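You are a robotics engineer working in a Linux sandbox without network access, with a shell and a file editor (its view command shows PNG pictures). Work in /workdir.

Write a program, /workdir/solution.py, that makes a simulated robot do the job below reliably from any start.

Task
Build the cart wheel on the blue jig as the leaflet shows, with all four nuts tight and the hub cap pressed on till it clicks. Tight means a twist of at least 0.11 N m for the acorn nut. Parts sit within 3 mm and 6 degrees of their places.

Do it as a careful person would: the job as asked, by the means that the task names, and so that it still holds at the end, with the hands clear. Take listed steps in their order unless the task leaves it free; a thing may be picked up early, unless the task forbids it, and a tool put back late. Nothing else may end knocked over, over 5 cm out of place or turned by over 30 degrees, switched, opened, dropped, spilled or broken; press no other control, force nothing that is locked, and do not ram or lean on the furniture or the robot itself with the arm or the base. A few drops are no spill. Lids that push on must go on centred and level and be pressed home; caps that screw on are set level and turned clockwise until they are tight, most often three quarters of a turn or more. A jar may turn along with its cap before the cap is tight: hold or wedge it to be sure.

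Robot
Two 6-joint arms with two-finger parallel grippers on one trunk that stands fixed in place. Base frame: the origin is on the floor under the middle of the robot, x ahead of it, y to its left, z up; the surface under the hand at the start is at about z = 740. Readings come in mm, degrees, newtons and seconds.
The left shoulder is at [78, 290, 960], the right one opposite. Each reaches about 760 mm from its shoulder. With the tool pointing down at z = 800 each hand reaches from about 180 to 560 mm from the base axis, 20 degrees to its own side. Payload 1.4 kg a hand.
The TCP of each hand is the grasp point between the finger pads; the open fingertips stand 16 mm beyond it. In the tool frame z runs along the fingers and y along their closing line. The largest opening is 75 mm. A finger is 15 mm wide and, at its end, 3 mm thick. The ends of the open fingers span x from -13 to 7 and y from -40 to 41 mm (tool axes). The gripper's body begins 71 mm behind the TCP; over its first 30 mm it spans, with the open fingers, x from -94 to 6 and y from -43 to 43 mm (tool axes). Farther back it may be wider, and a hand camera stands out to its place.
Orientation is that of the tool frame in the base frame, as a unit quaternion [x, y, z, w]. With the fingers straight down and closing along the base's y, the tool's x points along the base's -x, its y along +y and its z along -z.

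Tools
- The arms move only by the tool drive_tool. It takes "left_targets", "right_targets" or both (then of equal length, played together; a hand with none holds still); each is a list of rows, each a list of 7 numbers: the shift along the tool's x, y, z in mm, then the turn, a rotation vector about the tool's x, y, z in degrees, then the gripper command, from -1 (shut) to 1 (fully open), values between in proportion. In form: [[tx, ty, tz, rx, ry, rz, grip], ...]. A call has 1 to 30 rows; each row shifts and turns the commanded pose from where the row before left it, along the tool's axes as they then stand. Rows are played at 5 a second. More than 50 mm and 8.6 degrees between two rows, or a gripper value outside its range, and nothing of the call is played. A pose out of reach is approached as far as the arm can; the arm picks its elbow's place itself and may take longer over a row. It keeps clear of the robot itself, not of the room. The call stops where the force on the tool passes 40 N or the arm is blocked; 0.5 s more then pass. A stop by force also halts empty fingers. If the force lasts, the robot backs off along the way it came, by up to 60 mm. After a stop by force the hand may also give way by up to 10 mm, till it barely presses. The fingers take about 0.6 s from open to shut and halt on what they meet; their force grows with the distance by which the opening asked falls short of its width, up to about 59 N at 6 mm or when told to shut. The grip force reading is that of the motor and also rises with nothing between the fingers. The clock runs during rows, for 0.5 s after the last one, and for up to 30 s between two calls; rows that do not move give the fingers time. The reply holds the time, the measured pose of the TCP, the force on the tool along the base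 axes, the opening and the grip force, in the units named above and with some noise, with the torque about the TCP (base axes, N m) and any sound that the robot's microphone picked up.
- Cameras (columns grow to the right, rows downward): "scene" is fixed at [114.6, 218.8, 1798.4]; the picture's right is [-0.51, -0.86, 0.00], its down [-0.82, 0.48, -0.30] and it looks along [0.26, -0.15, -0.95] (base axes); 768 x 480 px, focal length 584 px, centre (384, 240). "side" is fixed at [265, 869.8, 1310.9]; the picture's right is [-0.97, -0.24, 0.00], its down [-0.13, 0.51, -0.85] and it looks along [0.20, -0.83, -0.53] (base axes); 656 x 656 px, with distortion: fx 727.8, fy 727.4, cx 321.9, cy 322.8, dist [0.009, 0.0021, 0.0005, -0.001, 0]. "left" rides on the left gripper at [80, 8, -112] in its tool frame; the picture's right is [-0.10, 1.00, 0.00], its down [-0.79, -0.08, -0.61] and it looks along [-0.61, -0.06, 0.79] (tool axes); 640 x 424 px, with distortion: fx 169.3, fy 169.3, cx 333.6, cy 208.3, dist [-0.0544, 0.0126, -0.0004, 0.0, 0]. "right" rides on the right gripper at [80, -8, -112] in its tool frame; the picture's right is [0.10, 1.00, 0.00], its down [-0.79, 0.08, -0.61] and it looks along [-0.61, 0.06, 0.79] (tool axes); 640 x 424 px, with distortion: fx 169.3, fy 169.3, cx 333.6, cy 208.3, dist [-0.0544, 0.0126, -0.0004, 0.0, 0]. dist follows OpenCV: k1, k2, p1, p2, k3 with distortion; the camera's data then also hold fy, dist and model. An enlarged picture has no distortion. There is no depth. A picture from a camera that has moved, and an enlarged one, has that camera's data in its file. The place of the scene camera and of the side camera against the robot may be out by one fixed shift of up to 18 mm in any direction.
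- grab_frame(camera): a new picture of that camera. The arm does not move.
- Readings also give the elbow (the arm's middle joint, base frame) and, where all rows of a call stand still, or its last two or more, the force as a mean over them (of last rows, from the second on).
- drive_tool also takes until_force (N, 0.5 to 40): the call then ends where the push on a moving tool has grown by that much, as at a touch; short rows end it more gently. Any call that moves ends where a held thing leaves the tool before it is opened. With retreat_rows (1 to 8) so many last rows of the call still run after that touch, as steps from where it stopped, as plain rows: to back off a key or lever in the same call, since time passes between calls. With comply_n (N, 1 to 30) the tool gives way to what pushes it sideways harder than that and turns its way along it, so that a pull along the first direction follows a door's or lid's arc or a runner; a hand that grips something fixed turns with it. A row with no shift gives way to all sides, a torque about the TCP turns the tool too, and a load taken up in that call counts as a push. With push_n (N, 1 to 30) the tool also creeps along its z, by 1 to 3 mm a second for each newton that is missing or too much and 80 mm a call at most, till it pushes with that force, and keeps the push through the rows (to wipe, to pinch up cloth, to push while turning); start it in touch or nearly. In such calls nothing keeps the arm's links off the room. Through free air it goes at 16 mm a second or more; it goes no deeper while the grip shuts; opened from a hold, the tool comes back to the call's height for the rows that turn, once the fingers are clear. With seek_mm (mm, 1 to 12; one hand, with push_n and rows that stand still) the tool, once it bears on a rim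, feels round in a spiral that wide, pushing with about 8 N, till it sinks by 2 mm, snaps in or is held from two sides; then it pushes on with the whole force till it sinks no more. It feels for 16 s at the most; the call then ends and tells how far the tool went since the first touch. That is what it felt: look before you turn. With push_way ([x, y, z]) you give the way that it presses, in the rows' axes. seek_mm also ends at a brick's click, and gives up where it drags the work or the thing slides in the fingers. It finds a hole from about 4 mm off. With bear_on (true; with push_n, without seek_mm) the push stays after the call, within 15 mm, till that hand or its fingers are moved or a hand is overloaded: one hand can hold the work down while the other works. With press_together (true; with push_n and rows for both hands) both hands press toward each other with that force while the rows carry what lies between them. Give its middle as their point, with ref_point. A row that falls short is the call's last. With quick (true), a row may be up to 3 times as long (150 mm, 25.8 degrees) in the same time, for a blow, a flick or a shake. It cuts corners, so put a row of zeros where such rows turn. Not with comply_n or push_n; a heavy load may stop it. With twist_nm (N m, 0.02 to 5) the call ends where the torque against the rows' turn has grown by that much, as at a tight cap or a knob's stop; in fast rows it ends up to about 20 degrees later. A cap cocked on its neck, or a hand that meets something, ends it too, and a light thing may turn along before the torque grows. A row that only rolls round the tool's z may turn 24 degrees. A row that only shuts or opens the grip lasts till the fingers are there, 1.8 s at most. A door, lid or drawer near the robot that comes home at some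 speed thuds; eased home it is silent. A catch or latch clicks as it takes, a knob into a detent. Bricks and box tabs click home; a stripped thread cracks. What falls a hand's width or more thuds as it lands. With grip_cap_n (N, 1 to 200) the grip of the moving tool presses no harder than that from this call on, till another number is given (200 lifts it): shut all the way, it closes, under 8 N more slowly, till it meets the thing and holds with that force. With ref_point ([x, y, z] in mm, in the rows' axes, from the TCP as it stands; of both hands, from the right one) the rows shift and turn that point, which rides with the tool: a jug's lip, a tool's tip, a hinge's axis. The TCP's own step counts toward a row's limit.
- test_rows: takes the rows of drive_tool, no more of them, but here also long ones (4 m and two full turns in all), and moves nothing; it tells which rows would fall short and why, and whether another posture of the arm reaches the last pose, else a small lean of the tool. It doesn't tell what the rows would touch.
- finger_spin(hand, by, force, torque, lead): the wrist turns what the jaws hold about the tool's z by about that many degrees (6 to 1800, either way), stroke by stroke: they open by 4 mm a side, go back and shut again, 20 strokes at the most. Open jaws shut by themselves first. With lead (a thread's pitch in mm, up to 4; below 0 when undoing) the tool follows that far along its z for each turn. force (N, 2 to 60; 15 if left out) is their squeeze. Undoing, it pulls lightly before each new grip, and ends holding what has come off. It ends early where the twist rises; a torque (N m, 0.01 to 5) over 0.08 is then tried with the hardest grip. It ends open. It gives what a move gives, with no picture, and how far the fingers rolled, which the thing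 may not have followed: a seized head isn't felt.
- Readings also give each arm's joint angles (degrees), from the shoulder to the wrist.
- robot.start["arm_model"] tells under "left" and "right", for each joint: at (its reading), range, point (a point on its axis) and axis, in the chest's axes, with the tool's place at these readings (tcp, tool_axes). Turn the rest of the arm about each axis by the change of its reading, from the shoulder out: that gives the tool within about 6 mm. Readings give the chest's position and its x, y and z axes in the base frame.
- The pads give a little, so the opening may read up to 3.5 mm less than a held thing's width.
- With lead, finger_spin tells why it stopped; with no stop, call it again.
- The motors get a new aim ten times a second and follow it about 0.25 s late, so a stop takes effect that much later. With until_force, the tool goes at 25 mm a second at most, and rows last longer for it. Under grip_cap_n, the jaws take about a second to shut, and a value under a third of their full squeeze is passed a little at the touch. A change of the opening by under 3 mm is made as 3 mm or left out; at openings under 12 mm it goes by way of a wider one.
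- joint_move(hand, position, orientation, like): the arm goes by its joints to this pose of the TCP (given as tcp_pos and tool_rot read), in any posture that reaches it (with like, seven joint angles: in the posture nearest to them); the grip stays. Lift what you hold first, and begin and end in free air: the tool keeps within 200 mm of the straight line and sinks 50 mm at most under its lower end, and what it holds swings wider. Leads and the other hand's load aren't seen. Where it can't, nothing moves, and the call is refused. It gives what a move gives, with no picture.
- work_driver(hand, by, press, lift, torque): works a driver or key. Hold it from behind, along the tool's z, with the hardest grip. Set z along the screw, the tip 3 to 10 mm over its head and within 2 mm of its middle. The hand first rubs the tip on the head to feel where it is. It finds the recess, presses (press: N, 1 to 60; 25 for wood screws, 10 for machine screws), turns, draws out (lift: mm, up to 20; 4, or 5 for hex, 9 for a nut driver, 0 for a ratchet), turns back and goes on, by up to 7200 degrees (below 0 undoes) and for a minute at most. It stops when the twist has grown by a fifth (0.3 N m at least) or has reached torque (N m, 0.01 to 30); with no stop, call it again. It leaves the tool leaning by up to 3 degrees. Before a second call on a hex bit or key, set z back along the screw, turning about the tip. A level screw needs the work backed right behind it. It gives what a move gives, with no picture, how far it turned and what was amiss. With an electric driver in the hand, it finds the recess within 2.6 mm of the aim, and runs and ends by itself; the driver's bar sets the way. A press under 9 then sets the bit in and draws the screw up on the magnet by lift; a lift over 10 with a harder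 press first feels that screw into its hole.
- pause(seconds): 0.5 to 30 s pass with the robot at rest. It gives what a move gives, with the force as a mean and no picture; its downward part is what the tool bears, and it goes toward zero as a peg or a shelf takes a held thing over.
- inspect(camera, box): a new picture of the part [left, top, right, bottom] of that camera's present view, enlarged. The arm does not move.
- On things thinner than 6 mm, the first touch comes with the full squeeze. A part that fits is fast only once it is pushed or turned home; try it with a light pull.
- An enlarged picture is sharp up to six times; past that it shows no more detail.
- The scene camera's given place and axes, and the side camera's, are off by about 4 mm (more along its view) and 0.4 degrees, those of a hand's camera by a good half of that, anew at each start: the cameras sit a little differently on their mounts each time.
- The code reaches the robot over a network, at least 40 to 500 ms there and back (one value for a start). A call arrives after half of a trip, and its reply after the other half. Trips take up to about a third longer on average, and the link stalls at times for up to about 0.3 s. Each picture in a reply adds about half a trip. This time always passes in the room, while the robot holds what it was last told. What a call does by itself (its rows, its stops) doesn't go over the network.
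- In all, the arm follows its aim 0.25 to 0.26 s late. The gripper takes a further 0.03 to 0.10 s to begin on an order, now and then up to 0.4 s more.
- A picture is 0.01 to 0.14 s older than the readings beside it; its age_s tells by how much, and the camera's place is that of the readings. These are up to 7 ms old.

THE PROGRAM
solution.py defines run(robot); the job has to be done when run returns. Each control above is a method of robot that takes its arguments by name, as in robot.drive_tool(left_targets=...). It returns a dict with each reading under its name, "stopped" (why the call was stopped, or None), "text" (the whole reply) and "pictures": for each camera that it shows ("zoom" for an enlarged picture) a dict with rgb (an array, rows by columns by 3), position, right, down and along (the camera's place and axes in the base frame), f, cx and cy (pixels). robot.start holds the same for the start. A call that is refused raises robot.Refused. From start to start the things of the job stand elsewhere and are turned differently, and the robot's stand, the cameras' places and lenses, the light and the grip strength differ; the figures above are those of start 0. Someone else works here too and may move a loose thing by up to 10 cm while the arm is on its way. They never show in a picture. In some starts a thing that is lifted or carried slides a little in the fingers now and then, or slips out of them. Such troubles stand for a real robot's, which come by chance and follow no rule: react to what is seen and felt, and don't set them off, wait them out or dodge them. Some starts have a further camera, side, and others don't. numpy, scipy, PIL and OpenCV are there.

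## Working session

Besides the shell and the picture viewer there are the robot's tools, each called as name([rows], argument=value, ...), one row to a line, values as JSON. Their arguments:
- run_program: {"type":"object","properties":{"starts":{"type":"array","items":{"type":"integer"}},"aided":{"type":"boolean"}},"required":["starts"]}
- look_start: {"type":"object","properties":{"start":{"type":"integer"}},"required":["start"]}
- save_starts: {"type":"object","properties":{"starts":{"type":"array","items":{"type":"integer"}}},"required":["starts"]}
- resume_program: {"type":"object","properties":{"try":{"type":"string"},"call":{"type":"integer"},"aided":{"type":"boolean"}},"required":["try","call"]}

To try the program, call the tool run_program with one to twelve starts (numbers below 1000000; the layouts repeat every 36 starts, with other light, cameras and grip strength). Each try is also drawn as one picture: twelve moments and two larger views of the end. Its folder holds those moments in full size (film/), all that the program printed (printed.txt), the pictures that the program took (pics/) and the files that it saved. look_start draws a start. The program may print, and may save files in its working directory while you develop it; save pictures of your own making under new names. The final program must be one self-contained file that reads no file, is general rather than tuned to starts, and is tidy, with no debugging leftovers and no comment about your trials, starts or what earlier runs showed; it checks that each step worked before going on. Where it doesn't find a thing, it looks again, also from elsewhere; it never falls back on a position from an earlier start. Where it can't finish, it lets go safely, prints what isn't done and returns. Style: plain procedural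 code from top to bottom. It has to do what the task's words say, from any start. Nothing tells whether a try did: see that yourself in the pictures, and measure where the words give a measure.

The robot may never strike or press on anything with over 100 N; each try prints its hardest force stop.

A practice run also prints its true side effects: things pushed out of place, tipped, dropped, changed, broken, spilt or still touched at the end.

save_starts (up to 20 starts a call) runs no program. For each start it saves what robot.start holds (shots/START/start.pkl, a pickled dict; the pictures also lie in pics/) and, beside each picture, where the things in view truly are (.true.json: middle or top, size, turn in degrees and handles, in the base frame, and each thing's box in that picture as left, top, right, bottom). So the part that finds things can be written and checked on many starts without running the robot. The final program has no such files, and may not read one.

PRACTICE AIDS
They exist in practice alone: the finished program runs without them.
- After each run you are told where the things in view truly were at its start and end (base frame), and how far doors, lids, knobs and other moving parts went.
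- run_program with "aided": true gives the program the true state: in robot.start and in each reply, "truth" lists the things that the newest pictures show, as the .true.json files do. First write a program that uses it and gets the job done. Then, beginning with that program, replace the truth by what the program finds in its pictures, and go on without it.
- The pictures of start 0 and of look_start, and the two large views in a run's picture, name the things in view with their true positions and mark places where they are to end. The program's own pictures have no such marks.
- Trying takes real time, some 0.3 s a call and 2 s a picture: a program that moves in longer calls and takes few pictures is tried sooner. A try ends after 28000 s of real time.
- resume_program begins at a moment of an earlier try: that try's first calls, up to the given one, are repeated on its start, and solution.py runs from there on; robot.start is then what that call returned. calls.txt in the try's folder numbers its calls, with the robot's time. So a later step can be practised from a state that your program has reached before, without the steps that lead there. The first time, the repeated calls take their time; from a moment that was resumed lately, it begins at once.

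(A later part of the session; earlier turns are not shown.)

View /workdir/v/a.png

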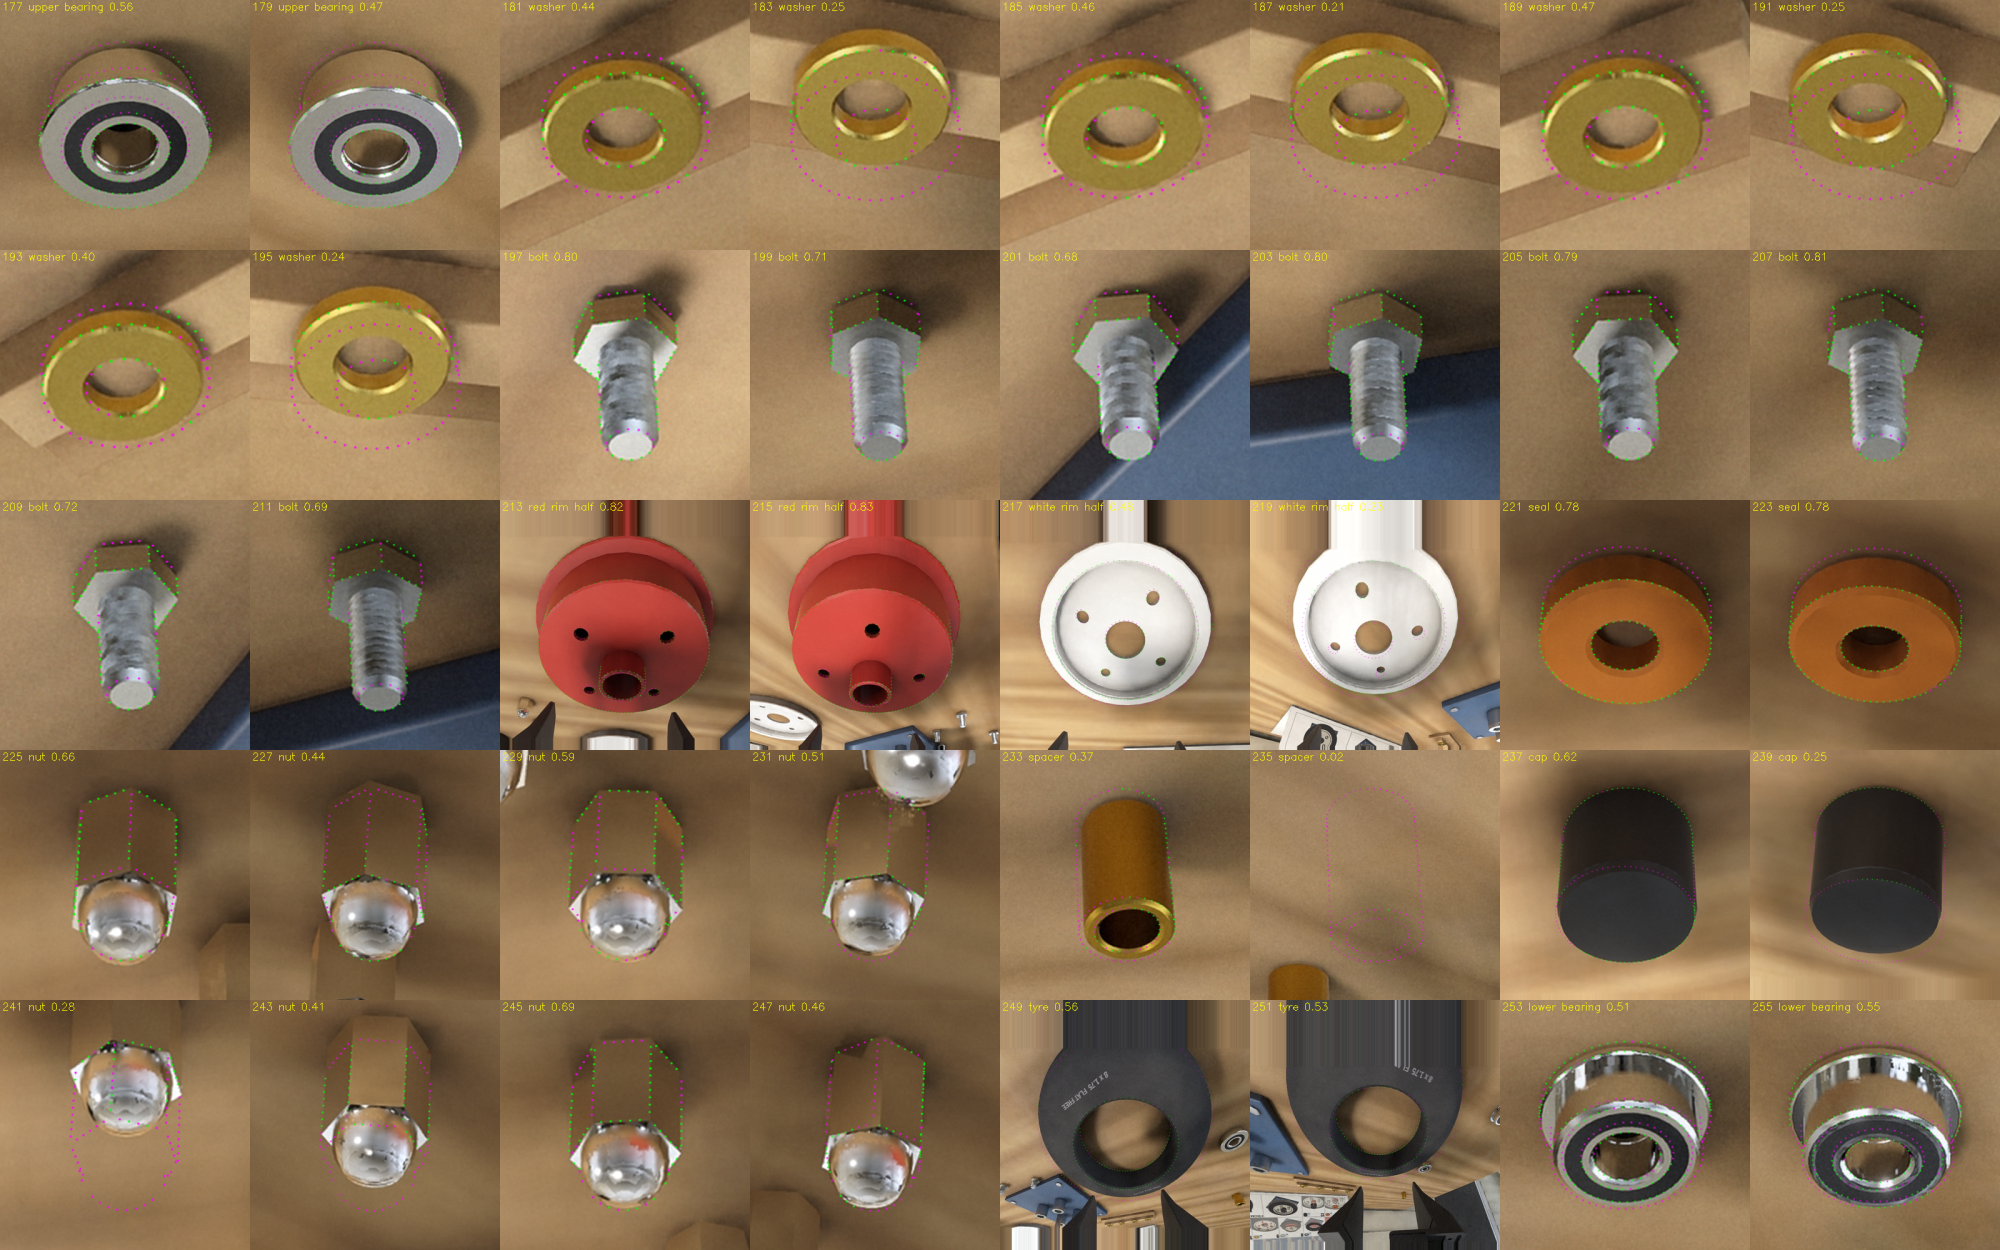

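```bash
cd /workdir && ls && wc -l src/*.py dev/*.py && cat build.sh && cat src/p1_geom.py src/p2_arm.py
```

```text
__pycache__
build.sh
dev
pics
runs
sheet.py
shots
solution.py
src
start0
v
   41 src/dbg.py
   92 src/p1_geom.py
  232 src/p2_arm.py
  248 src/p3_vision.py
  128 src/p4_shapes.py
  169 src/p5_setup.py
  154 src/p6_survey.py
   49 dev/basic.py
   32 dev/dims.py
   15 dev/e2.py
   17 dev/e3.py
   31 dev/e4.py
   28 dev/e5.py
   24 dev/e6.py
   48 dev/e7.py
   11 dev/e8.py
   54 dev/kin.py
    8 dev/m1.py
   30 dev/m2.py
   14 dev/m3.py
   17 dev/m4.py
   11 dev/m5.py
   49 dev/m6.py
   12 dev/m7.py
   12 dev/m8.py
    5 dev/m9.py
   38 dev/off.py
   20 dev/plot.py
   10 dev/show.py
   87 dev/vis.py
 1686 total
#!/bin/bash
# build.sh [experiment.py]
cd /workdir; cat src/p[0-9]*.py src/dbg.py "$@" > solution.py; python -m py_compile solution.py
"""Builds the cart wheel on the blue jig. Lengths are in mm, angles in degrees, forces in N."""
import itertools

import cv2
import numpy as np
from numpy.linalg import inv, norm
from scipy.linalg import block_diag
from scipy.spatial import ConvexHull
from scipy.spatial.transform import Rotation

cv2.setNumThreads(1)

TABLE = 740.0
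SIDE = {'left': 1, 'right': -1}
OTHER = {'left': 'right', 'right': 'left'}
RAD = np.pi / 180

world = {}      # the robot, the jig, the loose parts and the parts that are built in
arms = {}       # what is known of each arm


class Trouble(Exception):
    """A step that cannot be finished."""


# ---------------------------------------------------------------- geometry

def rx(a):
    c, s = np.cos(a * RAD), np.sin(a * RAD)
    return np.array([[1, 0, 0], [0, c, -s], [0, s, c]])


def ry(a):
    c, s = np.cos(a * RAD), np.sin(a * RAD)
    return np.array([[c, 0, s], [0, 1, 0], [-s, 0, c]])


def rz(a):
    c, s = np.cos(a * RAD), np.sin(a * RAD)
    return np.array([[c, -s, 0], [s, c, 0], [0, 0, 1]])


def pose(rot=None, at=(0, 0, 0)):
    out = np.eye(4)
    out[:3, 3] = at
    if rot is not None:
        out[:3, :3] = rot
    return out


def shift(x=0.0, y=0.0, z=0.0):
    return pose(at=(x, y, z))


def apply(frame, points):
    return np.asarray(points, float) @ frame[:3, :3].T + frame[:3, 3]


def twist(six):
    return pose(Rotation.from_rotvec(six[3:], degrees=True).as_matrix(), six[:3])


def untwist(frame):
    return np.r_[frame[:3, 3], Rotation.from_matrix(frame[:3, :3]).as_rotvec(degrees=True)]


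def unit(v):
    return v / (norm(v, axis=-1, keepdims=True) + 1e-12)


def wrap(angle, period=360.0):
    return (angle + period / 2) % period - period / 2


def yaw_of(frame):
    """Turn about the vertical, for upright parts and for hands whose closing line is level."""
    return np.arctan2(-frame[0, 1], frame[1, 1]) / RAD


def lean_of(frame):
    return np.arccos(np.clip(frame[2, 2], -1, 1)) / RAD


def pointing(yaw, tilt):
    """Fingers down, their tips leaning by tilt towards the heading yaw."""
    return rz(yaw) @ ry(180 - tilt)


def blend(a, b, share):
    step = untwist(inv(a) @ b)
    return a @ twist(step * share)


# ---------------------------------------------------------------- the arms

LOWEST = np.array([-140, -80, 26, -83, 8, -110.0])
HIGHEST = np.array([165, 112, 168, 83, 172, 110.0])
FRICTION = np.array([0.5, 1.7, 0.9, 0.9, 0.7, 0.75])        # how far each joint trails its aim
SCATTER = np.array([0.1, 0.22, 0.3, 0.2, 0.16, 0.2])        # how well each joint makes a small step
STIFFNESS = np.array([80, 80, 80, 10, 10, 10.0]) * RAD      # N m for each degree
ERROR_SIZES = np.r_[30, 30, 6, 0.02, 0.02, 4, [3] * 6, [3] * 6, [0.2] * 6, [1.0] * 6]
MIDDLE = np.array([30, 45, 70, 40, 90, 0.0])


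def links(hand, q):
    """The frames of the six joints and of the tool, as the motors read them."""
    s = SIDE[hand]
    steps = [pose(rz(-s * q[0]), (60, 300 * s, 960)), pose(ry(q[1]), (20, 0, 0)), pose(ry(q[2]), (0, 0, 264)),
             pose(ry(q[3]), (-60, 0, 245)), pose(rx(-s * (q[4] - 90)), (0, 0, 74)), pose(rz(-s * q[5])),
             shift(44, 0, 166.3)]
    return list(itertools.accumulate(steps, np.matmul))


def jacobian(hand, q, point):
    """Shift of the point and turn of the tool for one degree of each joint."""
    f, s = links(hand, q), SIDE[hand]
    axes = np.array([-s * f[0][:3, 2], f[1][:3, 1], f[2][:3, 1], f[3][:3, 1], -s * f[4][:3, 0], -s * f[5][:3, 2]])
    levers = point - np.array([frame[:3, 3] for frame in f[:6]])
    return np.vstack([np.cross(axes, levers).T * RAD, axes.T])


def solve_joints(hand, tool):
    s, rot = SIDE[hand], tool[:3, :3]
    wrist = tool[:3, 3] - rot @ [44, 0, 166.3] - [60, 300 * s, 960]
    swing = np.arctan2(wrist[1], wrist[0]) / RAD
    rot = rz(-swing) @ rot
    pitch, side = np.arctan2(rot[0, 2], rot[2, 2]) / RAD % 360, -np.arcsin(rot[1, 2]) / RAD
    rot = rx(-side) @ ry(-pitch) @ rot
    out, up = norm(wrist[:2]) - 20 - 74 * np.sin(pitch * RAD), wrist[2] - 74 * np.cos(pitch * RAD)
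    upper, fore = 264, np.hypot(60, 245)
    bend = np.arccos(np.clip((out ** 2 + up ** 2 - upper ** 2 - fore ** 2) / (2 * upper * fore), -1, 1))
    shoulder = (np.arctan2(out, up) - np.arctan2(fore * np.sin(bend), upper + fore * np.cos(bend))) / RAD
    elbow = (bend + np.arctan2(60, 245)) / RAD
    roll = np.arctan2(rot[1, 0], rot[0, 0]) / RAD
    return np.array([-s * swing, shoulder, elbow, pitch - shoulder - elbow, 90 - s * side, -s * roll])


def error_terms(hand, q, play):
    """The arm's errors: of its foot, of its joints (zero, play, scale) and of its hand."""
    e = arms[hand]['errors']
    return twist(e[:6]), e[6:12] - e[18:24] * play + e[24:] * (q - MIDDLE) / 100, twist(e[12:18])


def model_pose(hand, q, play):
    foot, joints, palm = error_terms(hand, q, play)
    return foot @ links(hand, q + joints)[-1] @ palm


def hand_pose(hand):
    """Where the fingers truly are, as far as known."""
    arm = arms[hand]
    return arm['patch'] @ model_pose(hand, arm['q'], arm['play'])


def joints_for(hand, target):
    arm = arms[hand]
    foot, _, palm = error_terms(hand, MIDDLE, 0)
    q = solve_joints(hand, inv(arm['patch'] @ foot) @ target @ inv(palm))
    return q - error_terms(hand, q, arm['play'])[1]


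def joint_room(hand, target):
    q = joints_for(hand, target)
    return min((q - LOWEST).min(), (HIGHEST - q).min())


def fit_errors(hand):
    """Fits the arm's errors to all poses that its camera has measured against the jig."""
    arm = arms[hand]
    spread = np.array([0.4, 0.4, 0.4, 0.12, 0.12, 0.12])
    for _ in range(4):
        normal, right = np.diag(ERROR_SIZES ** -2.0), -arm['errors'] / ERROR_SIZES ** 2
        for q, play, seen in arm['sightings']:
            foot, joints, _ = error_terms(hand, q, play)
            here = model_pose(hand, q, play)
            miss = untwist(inv(here) @ world['jig']['pose'] @ seen) / spread
            local = np.kron(np.eye(2), here[:3, :3].T)
            by_foot = np.eye(6)
            by_foot[:3, 3:] = np.cross(np.eye(3), here[:3, 3] - foot[:3, 3]).T * RAD
            by_joint = (local @ np.kron(np.eye(2), foot[:3, :3])
                        @ jacobian(hand, q + joints, apply(inv(foot), here[:3, 3])))
            rows = np.hstack([local @ by_foot, by_joint, np.eye(6), -by_joint * play, by_joint * (q - MIDDLE) / 100])
            rows /= spread[:, None]
            weight = 1 / (1 + miss @ miss / 30)
            normal += weight * rows.T @ rows
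            right += weight * rows.T @ miss
        arm['errors'] = arm['errors'] + np.linalg.solve(normal, right)


def read_tool(reply, hand):
    return pose(Rotation.from_quat(reply[hand + '_tool_rot']).as_matrix(), reply[hand + '_tcp_pos'])


def read_joints(reply, hand):
    """The joint readings, with their rounding made good from the tool's pose."""
    q, tool = np.array(reply[hand + '_joint angles'])[[0, 1, 3, 4, 5, 6]], read_tool(reply, hand)
    here = links(hand, q)[-1]
    rows = jacobian(hand, q, here[:3, 3])
    miss = np.r_[tool[:3, 3] - here[:3, 3], untwist(tool @ inv(here))[3:]]
    return q + np.linalg.solve(rows.T @ rows + np.eye(6), rows.T @ miss)


def take_readings(reply):
    for hand, arm in arms.items():
        q = read_joints(reply, hand)
        arm['play'], arm['q'] = np.clip(arm['play'] + (q - arm['q']) / 0.17, -1, 1), q
        arm['width'] = reply[hand + '_grip_width']
        arm['force'] = np.array(reply[hand + '_wrist_force'])
        arm['moment'] = np.array(reply[hand + '_moment'])


def rows_between(a, b, opening):
    step = untwist(inv(a) @ b)
    n = int(max(norm(step[:3]) / 48, norm(step[3:]) / 8.3)) + 1
    stops = [blend(a, b, i / n) for i in range(n + 1)]
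    return [[*map(float, untwist(inv(p) @ r)), float(opening / 37.5 - 1)] for p, r in zip(stops, stops[1:])]


def send(hand, aims, opening=None, **options):
    """Plays joint aims, one a row. The opening is one value or one for each aim."""
    arm = arms[hand]
    openings = np.broadcast_to(arm['opening'] if opening is None else opening, len(aims))
    tools = [links(hand, q)[-1] for q in [arm['aim'], *aims]]
    rows = [row for a, b, o in zip(tools, tools[1:], openings) for row in rows_between(a, b, o)]
    arm['aim'], arm['opening'] = aims[-1], openings[-1]
    for first in range(0, len(rows), 30):
        reply = world['robot'].drive_tool(**{hand + '_targets': rows[first:first + 30]}, **options)
        take_readings(reply)
        if reply['stopped']:
            arm['aim'], arm['side'] = arm['q'], np.zeros(6)
            break
    return reply


def trail(arm, side):
    """How far the aims must lead for the joints to move to these sides."""
    return (arm['lead'][1] + arm['lead'][0]) / 2 + side * (arm['lead'][1] - arm['lead'][0]) / 2


def learn_trail(arm, pushed, rate):
    for j in np.flatnonzero(pushed):
        way, side = int(arm['side'][j] > 0), arm['side'][j]
        found = np.clip(arm['aim'][j] - arm['q'][j], side * FRICTION[j] - 1.5, side * FRICTION[j] + 1.5)
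        arm['lead'][way, j] += rate * (found - arm['lead'][way, j])


def follow(hand, path, opening=None, extra=0.0, free=True, **options):
    """Takes the joints along a path, their aims leading by what friction takes, plus extra."""
    arm = arms[hand]
    aims, turned_at = [], arm['q'].copy()
    moved = np.zeros(6, bool)
    for q, more in zip(path, np.broadcast_to(extra, (len(path), 6))):
        going = abs(q - turned_at) > 0.12
        arm['side'] = np.where(going, np.sign(q - turned_at), arm['side'])
        turned_at = np.where(going, q, turned_at)
        moved |= going
        aims.append(q + trail(arm, arm['side']) + more)
    reply = send(hand, aims, opening, **options)
    if free:
        learn_trail(arm, moved & (arm['side'] != 0), 0.4)
    return reply


def eased(n):
    return (1 - np.cos(np.arange(1, n + 1) * np.pi / n)) / 2


def line_to(hand, start, end, pace):
    """Joint path of a straight, eased move; pace is the mean step of a row."""
    step = untwist(inv(start) @ end)
    n = int(max(norm(step[:3]) / pace, norm(step[3:]) / min(5, pace / 3))) + 2
    path = [joints_for(hand, blend(start, end, share)) for share in eased(n)]
    return [np.clip(q, LOWEST - [0, 0, 8, 3, 3, 4], HIGHEST + 3) for q in path]


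def move(hand, *targets, pace=25, opening=None):
    stops = [hand_pose(hand), *targets]
    path = [q for a, b in zip(stops, stops[1:]) for q in line_to(hand, a, b, pace)]
    return follow(hand, path + path[-1:], opening)


def miss_of(hand, target, point):
    """Shift of a point of the hand, and turn, that would bring the hand to the target."""
    here = hand_pose(hand)
    return np.r_[apply(target, point) - apply(here, point), untwist(target @ inv(here))[3:]]


def nudge(hand, miss, point, allowed):
    """One small correction, by those joints that promise to leave the least of the miss."""
    arm = arms[hand]
    rows = jacobian(hand, arm['q'], apply(hand_pose(hand), point)) / allowed[:, None]
    miss = miss / allowed
    best = (np.inf,)
    for chosen in itertools.product((False, True), repeat=6):
        chosen = np.array(chosen)
        if chosen.any():
            part = rows[:, chosen]
            step = np.linalg.solve(part.T @ part + 0.01 * np.eye(chosen.sum()), part.T @ miss)
            cost = norm(miss - part @ step) ** 2 + 0.5 * norm(part * SCATTER[chosen]) ** 2
            if cost < best[0]:
                best = (cost, chosen, step)
    _, chosen, step = best
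    goal = arm['q'].copy()
    goal[chosen] += step
    arm['side'][chosen] = np.sign(step)
    aim = np.where(chosen, goal + trail(arm, arm['side']), arm['aim'])
    send(hand, [aim, aim])
    learn_trail(arm, chosen, 0.6)


def settle(hand, target, point=(0, 0, 0), allowed=(1, 1, 1, 1.5, 1.5, 1.5), tries=6):
    """Corrects the hand's pose until each part of its miss is about within what is allowed."""
    allowed = np.array(allowed, float)
    for _ in range(tries):
        miss = miss_of(hand, target, point)
        if norm(miss / allowed) < 1.3:
            return True
        nudge(hand, miss, point, allowed)
    return norm(miss_of(hand, target, point) / allowed) < 1.3


def set_fingers(hand, opening, rows=3, **options):
    return send(hand, [arms[hand]['aim']] * rows, opening, **options)
```

```bash
cd /workdir && cat src/p3_vision.py src/p4_shapes.py
```

```text
# ---------------------------------------------------------------- seeing

def camera_frame(picture):
    u, _, v = np.linalg.svd(np.array([picture['right'], picture['down'], picture['along']]).T)
    return pose(u @ v, picture['position'])


def pixels(view, points):
    """Array positions of points given in the camera's frame."""
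    return points[..., :2] / np.maximum(points[..., 2:], 1.0) * view['f'] + view['centre']


def look(hand, point, span):
    """An enlarged picture, about span wide at the point; None if the point is out of sight."""
    arm = arms[hand]
    lens = arm['lens']
    seen = apply(inv(hand_pose(hand) @ arm['mount']), point)
    ray = seen[:2] / max(seen[2], 1.0)
    r2 = min(ray @ ray, 4.0)
    middle = ray * (1 + lens['k'][0] * r2 + lens['k'][1] * r2 ** 2) * lens['f'] + lens['centre']
    if not ((middle > 0) & (middle < lens['size'])).all():
        return None
    half = lens['size'] / 2 * np.clip(span * lens['f'] * norm(seen) / seen[2] ** 2 / lens['size'][0], 1 / 6, 0.99)
    middle = np.clip(middle, half, lens['size'] - half)
    return picture_of(hand, [int(v) for v in (*(middle - half), *(middle + half))])


def picture_of(hand, box):
    arm = arms[hand]
    picture = world['robot'].inspect(camera=hand, box=box)['pictures']['zoom']
    return {'hand': hand, 'rgb': picture['rgb'], 'f': picture['f'], 'pose': hand_pose(hand), 'width': arm['width'],
            'centre': np.array([picture['cx'], picture['cy']]) - 0.5, 'slopes': {}}


def eye_of(view):
    return view['pose'] @ arms[view['hand']]['mount']


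def in_picture(view, spots, border=3):
    return ((spots > border) & (spots < np.array(view['rgb'].shape[1::-1]) - 1 - border)).all(-1)


def sample(image, spots):
    spots = spots.astype('f4')
    return cv2.remap(image, spots[..., 0], spots[..., 1], cv2.INTER_LINEAR)


def slopes(view, blur):
    if blur not in view['slopes']:
        image = cv2.GaussianBlur(np.sqrt(view['rgb'].astype('f4') + 8) * 16, (0, 0), blur)
        view['slopes'][blur] = (cv2.Sobel(image, -1, 1, 0, scale=blur / 8), cv2.Sobel(image, -1, 0, 1, scale=blur / 8))
    return view['slopes'][blur]


def contrast(view, blur, spots, normals):
    """Strength of the picture's edges at the spots, as far as they run square to the normals."""
    gx, gy = (sample(image, spots) for image in slopes(view, blur))
    nx, ny = normals[..., :1].astype('f4'), normals[..., 1:].astype('f4')
    return np.maximum(norm(gx * nx + gy * ny, axis=-1) - 0.7 * norm(gy * nx - gx * ny, axis=-1), 0)


def outline(shape, eye, spacing):
    """Points and tangents along a shape's edges, seen from the eye (all in the shape's frame)."""
    points, tangents = [], []
    for x, y, r, z in shape['rings']:
        n = int(np.clip(2 * np.pi * r / spacing, 10, 120))
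        a = (np.arange(n) + 0.5) * 2 * np.pi / n
        points.append(np.c_[x + r * np.cos(a), y + r * np.sin(a), np.full(n, z)])
        tangents.append(np.c_[-np.sin(a), np.cos(a), np.zeros(n)])
    lines = list(shape['lines'])
    for x, y, r, low, high in shape['sides']:
        towards = np.arctan2(eye[1] - y, eye[0] - x)
        aside = np.arccos(min(1, r / np.hypot(eye[0] - x, eye[1] - y)))
        for a in (towards - aside, towards + aside):
            lines.append([np.array([x + r * np.cos(a), y + r * np.sin(a), z]) for z in (low, high)])
    for x, y, z, r in shape['balls']:
        away = np.array([x, y, z]) - eye
        right = unit(np.cross(away, [0, 0, 1]))
        up = unit(np.cross(right, away))
        a = np.linspace(0.2, np.pi - 0.2, int(np.clip(np.pi * r / spacing, 5, 30)))[:, None]
        points.append([x, y, z] + r * (np.cos(a) * right + np.sin(a) * up))
        tangents.append(np.cos(a) * up - np.sin(a) * right)
    for a, b in lines:
        n = int(np.clip(norm(b - a) / spacing, 2, 24))
        points.append(a + (np.arange(n)[:, None] + 1) / (n + 1) * (b - a))
        tangents.append(np.tile(unit(b - a), (n, 1)))
    return np.vstack(points), np.vstack(tangents)


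def hidden(points, eye, shape, margin):
    """Which points the shape, grown by the margin, hides from the eye (all in the shape's frame)."""
    way = eye - points + 1e-7
    out = np.zeros(len(points), bool)
    if shape['tubes']:
        x, y, inner, outer, low, high = np.array(shape['tubes'], float).T
        ox, oy, dx, dy, dz = points[:, :1] - x, points[:, 1:2] - y, way[:, :1], way[:, 1:2], way[:, 2:]
        flat = dx ** 2 + dy ** 2
        middle = -(ox * dx + oy * dy) / flat
        nearest = ox ** 2 + oy ** 2 - middle ** 2 * flat
        half = np.sqrt(np.maximum((outer + margin) ** 2 - nearest, 0) / flat)
        a, b = (low - margin - points[:, 2:]) / dz, (high + margin - points[:, 2:]) / dz
        enter = np.maximum(np.maximum(np.minimum(a, b), middle - half), 0)
        leave = np.minimum(np.minimum(np.maximum(a, b), middle + half), 1)
        farthest = nearest + flat * np.maximum((enter - middle) ** 2, (leave - middle) ** 2)
        out |= ((leave > enter) & ((inner == 0) | (farthest > (inner - margin) ** 2))).any(1)
    for planes in shape['hulls']:
        rate = way @ planes[:, :3].T
        cross = (margin - planes[:, 3] - points @ planes[:, :3].T) / rate
        out |= np.where(rate > 0, cross, 1).min(1) > np.where(rate < 0, cross, 0).max(1)
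    return out


def place_of(thing, views=()):
    """A thing's pose. That of a held thing is kept against its hand."""
    if not thing['holder']:
        return thing['pose']
    own = [view['pose'] for view in views if view['hand'] == thing['holder']]
    return (own[0] if own else hand_pose(thing['holder'])) @ thing['pose']


def visible_edges(view, thing, views, screens, spacing=7):
    """World points, pixel places and pixel normals of the edges of a thing that the view shows."""
    eye, place = eye_of(view), place_of(thing, views)
    local_eye = apply(inv(place), eye[:3, 3])
    points, tangents = outline(thing['shape'], local_eye, spacing * norm(local_eye) / view['f'])
    shown = ~hidden(points, local_eye, thing['shape'], -0.2)
    points, tangents = apply(place, points[shown]), tangents[shown] @ place[:3, :3].T
    seen = apply(inv(eye), points)
    spots = pixels(view, seen)
    shown = in_picture(view, spots) & (seen[:, 2] > 20)
    for other in screens:
        if other is not thing and shown.any():
            back = inv(place_of(other, views))
            shown[shown] = ~hidden(apply(back, points[shown]), apply(back, eye[:3, 3]), other['shape'],
                                   other['shape']['margin'])
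    along = unit(pixels(view, seen + 0.05 * tangents @ eye[:3, :3]) - spots)[shown]
    return points[shown], spots[shown], np.c_[-along[:, 1], along[:, 0]]


def nearest_edges(view, spots, normals, reach):
    """Distance along each normal to the likeliest edge, and how sure that edge is."""
    steps = np.arange(-2 * reach - 2, 2 * reach + 3) / 2
    blur = 1.0 if reach < 5 else 1.5 if reach < 10 else 2.5
    g = contrast(view, blur, spots[:, None] + steps[:, None] * normals[:, None], normals[:, None])
    peak = (g[:, 1:-1] >= g[:, 2:]) & (g[:, 1:-1] > g[:, :-2])
    score = peak * np.minimum(g[:, 1:-1], 10) * np.exp(-0.85 * (steps[1:-1] / reach) ** 2)
    rows, best = np.arange(len(g)), score.argmax(1) + 1
    before, top, after = g[rows, best - 1], g[rows, best], g[rows, best + 1]
    distance = steps[best] + 0.25 * np.clip((before - after) / (before - 2 * top + after - 1e-9), -1, 1)
    return distance, np.clip(top / 2.2 - 0.6, 0, 1) * peak.any(1)


def pose_rows(frame, points, pull):
    """Change of the pixel distances for a small twist of the frame that carries the points."""
    pull = pull @ frame[:3, :3]
    return np.hstack([pull, np.cross(apply(inv(frame), points), pull) * RAD])


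def fit(views, things, free, screens=(), reaches=(10, 6, 3, 2, 2)):
    """Lays the things' edges on those of the views.

    free lists (view or thing, six spreads): these poses are corrected in place. Each thing is told as 'match'
    which share of its edges was found, and as 'count' how many were in sight.
    """
    before = [item['pose'].copy() for item, _ in free]
    spreads = block_diag(*(np.diag(spread) if np.ndim(spread) == 1 else spread for _, spread in free))
    firm = inv(spreads @ spreads.T + 1e-6 * np.eye(len(spreads)))
    screens = [*things, *screens, *(fingers_of(view) for view in views)]
    for reach in reaches:
        found = []
        for view, (index, thing) in itertools.product(views, enumerate(things)):
            others = [s for s in screens if not (s['kind'] == thing['kind'] == 'fingers')]
            points, spots, normals = visible_edges(view, thing, views, others)
            if not len(points):
                continue
            eye = eye_of(view)
            seen = apply(inv(eye), points)
            pull = np.c_[normals, -(normals * seen[:, :2]).sum(1) / seen[:, 2]] * view['f'] / seen[:, 2:]
            pull = pull @ eye[:3, :3].T
            rows = np.zeros((len(points), len(firm)))
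            for k, (item, _) in enumerate(free):
                if item is thing:
                    rows[:, 6 * k:6 * k + 6] = pose_rows(place_of(thing, views), points, pull)
                elif 'hand' in item:
                    sign = int(item['hand'] == thing['holder']) - int(item is view)
                    rows[:, 6 * k:6 * k + 6] = sign * pose_rows(item['pose'], points, pull)
            found.append((rows, *nearest_edges(view, spots, normals, reach), np.full(len(points), index)))
        if not found:
            break
        rows, distance, sure, owner = (np.concatenate(column) for column in zip(*found))
        back = -np.concatenate([untwist(inv(start) @ item['pose']) for start, (item, _) in zip(before, free)])
        step, scale = np.zeros(len(firm)), max(reach / 3, 0.8)
        for _ in range(6):
            weight = 0.3 * sure / (1 + ((distance - rows @ step) / scale) ** 2) ** 2 / scale ** 2
            step = np.linalg.solve(rows.T @ (rows * weight[:, None]) + firm, rows.T @ (weight * distance) + firm @ back)
        for k, (item, _) in enumerate(free):
            item['pose'] = item['pose'] @ twist(step[6 * k:6 * k + 6])
    for index, thing in enumerate(things):
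        good = (sure * (abs(distance - rows @ step) < 1.3))[owner == index] if found else []
        thing['count'], thing['match'] = len(good), float(np.sum(good) / max(len(good), 8))


def sweep(views, things, shifts, screens=(), blur=2.0):
    """How well the things' edges show in the views for each of the shifts (world axes)."""
    total, count = np.zeros(len(shifts)), 0
    screens = [*things, *screens, *(fingers_of(view) for view in views if things[0]['kind'] != 'fingers')]
    for view in views:
        edges = [visible_edges(view, thing, views, screens) for thing in things]
        points, _, normals = (np.vstack(column) for column in zip(*edges))
        keep = np.linspace(0, len(points) - 1, min(len(points), 90)).astype(int)
        count += len(keep)
        back = inv(eye_of(view))
        for first in range(0, len(shifts) if len(keep) else 0, 2000):
            spots = pixels(view, apply(back, points[keep]) + shifts[first:first + 2000, None] @ back[:3, :3].T)
            total[first:first + 2000] += np.minimum(contrast(view, blur, spots, normals[keep]) / 6, 1).sum(1)
    return total / max(count, 12)


def grid(*axes):
    """Shifts on a grid; each axis is (direction, reach, step)."""
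    ranges = [np.arange(-int(reach / step), int(reach / step) + 1) * step for _, reach, step in axes]
    return np.stack(np.meshgrid(*ranges), -1).reshape(-1, len(axes)) @ np.array([way for way, _, _ in axes], float)


def level_grid(reach, step):
    return grid(((1, 0, 0), reach, step), ((0, 1, 0), reach, step))


def across_grid(view, point, reach, step):
    """Shifts square to the ray from the view's eye to the point."""
    ray = unit(point - eye_of(view)[:3, 3])
    right = unit(np.cross(ray, eye_of(view)[:3, 1]))
    return grid((right, reach, step), (np.cross(ray, right), reach, step))


def best_shift(views, things, shifts, screens=(), blur=2.0):
    scores = sweep(views, things, shifts, screens, blur) - 0.04 * norm(shifts, axis=1) / norm(shifts, axis=1).max()
    return shift(*shifts[scores.argmax()]), scores.max()


def on_plane(view, spots, height):
    """Where the rays through the spots meet the level plane at that height."""
    eye = eye_of(view)
    spots = np.atleast_2d(spots)
    rays = np.c_[(spots - view['centre']) / view['f'], np.ones(len(spots))] @ eye[:3, :3].T
    return eye[:3, 3] + rays * (height - eye[2, 3]) / np.minimum(rays[:, 2:], -0.05)


# ---------------------------------------------------------------- the shapes

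def shape(rings=(), sides=(), tubes=(), balls=(), lines=(), hulls=(), margin=0.5):
    """Edges and bodies. Rings are (r, z), sides (r, low, high), tubes (inner, outer, low, high), balls (z, r)."""
    def centred(items):
        return [(0, 0, *item) for item in items]
    return {'rings': centred(rings), 'sides': centred(sides), 'tubes': centred(tubes), 'balls': centred(balls),
            'lines': list(lines), 'hulls': [ConvexHull(corners).equations for corners in hulls], 'margin': margin}


def merged(*shapes):
    out = {key: [item for one in shapes for item in one[key]] for key in shapes[0] if key != 'margin'}
    return {**out, 'margin': shapes[0]['margin']}


def moved(one, x, y):
    out = {key: [(item[0] + x, item[1] + y, *item[2:]) for item in one[key]]
           for key in ('rings', 'sides', 'tubes', 'balls')}
    out['lines'] = [(a + [x, y, 0], b + [x, y, 0]) for a, b in one['lines']]
    out['hulls'] = [np.c_[p[:, :3], p[:, 3] - p[:, :2] @ [x, y]] for p in one['hulls']]
    return {**out, 'margin': one['margin']}


def corners(count, across, z, turn=0.0):
    a = (turn + (np.arange(count) + 0.5) * 360 / count) * RAD
    r = across / 2 / np.cos(np.pi / count)
    return np.c_[r * np.cos(a), r * np.sin(a), np.full(count, z)]


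def loop(points):
    return [(points[i - 1], points[i]) for i in range(len(points))]


def hexagon(across, low, high):
    """A six-sided prism with its flats towards x."""
    foot, top = corners(6, across, low), corners(6, across, high)
    return shape(lines=loop(foot) + loop(top) + list(zip(foot, top)), hulls=[np.vstack([foot, top])])


def at_studs(one):
    return merged(*(moved(one, x, y) for x, y in STUDS))


STUDS = [(x, y) for x in (28.28, -28.28) for y in (-28.28, 28.28)]
POST_TOP, PIN_TOP = 40.5, 72.3
PLATE = corners(4, 170, 10.0)

SHAPES = {
    'jig': merged(
        shape(rings=[(4.1, PIN_TOP), (10, 12.8)], sides=[(5.9, 13, 70)], tubes=[(0, 5.9, 0, 71)],
              lines=loop(PLATE) + loop(corners(4, 170, 1.0)), hulls=[np.vstack([PLATE, corners(4, 170, 0.0)])]),
        at_studs(shape(rings=[(12.03, POST_TOP)], sides=[(12.03, 10, POST_TOP)], tubes=[(7.3, 12.03, 0, POST_TOP)],
                       lines=loop(corners(6, 13.55, POST_TOP, 30)))),
        *(moved(shape(lines=loop(corners(6, 10, 13.8))), x, y) for x in (72, -72) for y in (72, -72))),
    'bolt': merged(hexagon(13, 0, 5.3), shape(rings=[(3.3, 22)], sides=[(4, 6, 21)], tubes=[(0, 3.9, 0, 21.5)])),
    'lower bearing': shape(rings=[(16.5, 0), (16.5, 2.5), (14.3, 12), (12.3, 12), (8.7, 12), (6.3, 12)],
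                           sides=[(14.3, 3, 12)], tubes=[(6.3, 14.3, 0, 12), (6.3, 16.5, 0, 2.5)]),
    'upper bearing': shape(rings=[(14.3, 0), (16.5, 9.5), (16.5, 12), (12.3, 12), (8.7, 12), (6.3, 12)],
                           sides=[(14.3, 0, 9)], tubes=[(6.3, 14.3, 0, 12), (6.3, 16.5, 9.5, 12)]),
    'spacer': shape(rings=[(9.5, 0), (9.5, 29), (6.5, 29)], sides=[(9.5, 0, 29)], tubes=[(6.5, 9.5, 0, 29)]),
    'red rim half': merged(
        shape(rings=[(70, 0), (63, 33), (17, 53), (14.5, 53)], sides=[(63, 3, 33), (17, 33, 53)],
              tubes=[(60, 70, 0, 3), (14.5, 63, 0, 33), (14.5, 17, 0, 53)]),
        at_studs(shape(rings=[(4.7, 33)]))),
    'tyre': shape(rings=[(63.5, 0), (65.5, 42), (100, 42), (100, 0)], tubes=[(63.5, 100, 0, 42)]),
    'white rim half': merged(
        shape(rings=[(70, 15.5), (59.5, 15.5), (17.6, 3)], tubes=[(17.6, 63, 0, 3), (59.5, 63, 0, 15), (59.5, 70, 13, 15.5)]),
        at_studs(shape(rings=[(4.7, 3)]))),
    'washer': shape(rings=[(9.5, 0), (9.5, 3), (4.5, 3)], tubes=[(4.5, 9.5, 0, 3)]),
    'nut': merged(hexagon(14, 0, 15), shape(balls=[(16.5, 6.5)], tubes=[(0, 6, 0, 20)])),
    'seal': shape(rings=[(16, 0), (16, 8), (6.3, 8)], sides=[(16, 0, 8)], tubes=[(6.3, 16, 0, 8)]),
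    'cap': shape(rings=[(20, 0), (20, 30)], sides=[(20, 0, 30)], tubes=[(0, 20, 0, 30)]),
}

# One finger in the hand's frame, y counted from its pad: the tip, the part behind it, and its edges in the picture.
CORNER = np.array([4.0, 0, 16.8])
KNUCKLE = [[4.4, 0, -10.2], [4.4, 7.6, -10.2], [-30.5, 0, -10.2], [-29, 7.6, -10.2]]
FINGER = [np.array([[4, 0, 16.9], [4.6, 2.5, 16.9], [-7.6, 0, 16.4], [-7.6, 2.5, 16.4], *KNUCKLE]),
          np.array([*KNUCKLE, [5, 0, -58], [5, 27, -52], [-70, 0, -58], [-66, 27, -52]])]
FINGER_EDGE = np.array([[4.67, 12.16, -22], [4.34, 7.56, -10.24], [4.6, 2.45, 16.93], [3.44, 0, 16.93],
                        [-7.57, -0.04, 16.44], [-28.56, 0.35, -8]])
PALM = np.array(list(itertools.product((-94, 8), (-50, 50), (-71, -190))), float)


def thing_of(kind, place, holder=None):
    return {'kind': kind, 'shape': SHAPES[kind], 'pose': place, 'holder': holder}


def both_fingers(points, width):
    return [(points + [0, width / 2, 0]) * [1, s, 1] for s in (1, -1)]


def finger_shape(width):
    return shape(lines=[edge for points in both_fingers(FINGER_EDGE, width) for edge in loop(points)[1:]])


def fingers_of(view):
    if 'fingers' not in view:
        hulls = [points for part in FINGER for points in both_fingers(part, view['width'])]
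        view['fingers'] = {'kind': 'fingers', 'holder': view['hand'], 'pose': np.eye(4),
                           'shape': shape(hulls=[*hulls, PALM], margin=0.7)}
    return view['fingers']


def hand_points(hand, width):
    """Points all over the fingers, the palm and the camera."""
    camera = arms[hand]['mount']
    bodies = [*(points for part in FINGER for points in both_fingers(part, width)), PALM,
              apply(camera, list(itertools.product((-16, 16), (-16, 16), (-26, 6))))]
    return np.vstack([(body[:, None] + body)[np.triu_indices(8)] / 2 for body in bodies])


def clearance(points, things):
    """The least distance of the points from the things and the table."""
    least = points[:, 2].min() - TABLE
    for thing in things:
        if norm(points - thing['pose'][:3, 3], axis=1).min() > 150:
            continue
        local = apply(inv(thing['pose']), points)
        for x, y, inner, outer, low, high in thing['shape']['tubes']:
            r = np.hypot(local[:, 0] - x, local[:, 1] - y)
            gaps = [r - outer, (inner or -99) - r, low - local[:, 2], local[:, 2] - high]
            least = min(least, np.max(gaps, axis=0).min())
        for planes in thing['shape']['hulls']:
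            least = min(least, (local @ planes[:, :3].T + planes[:, 3]).max(1).min())
    return least
```

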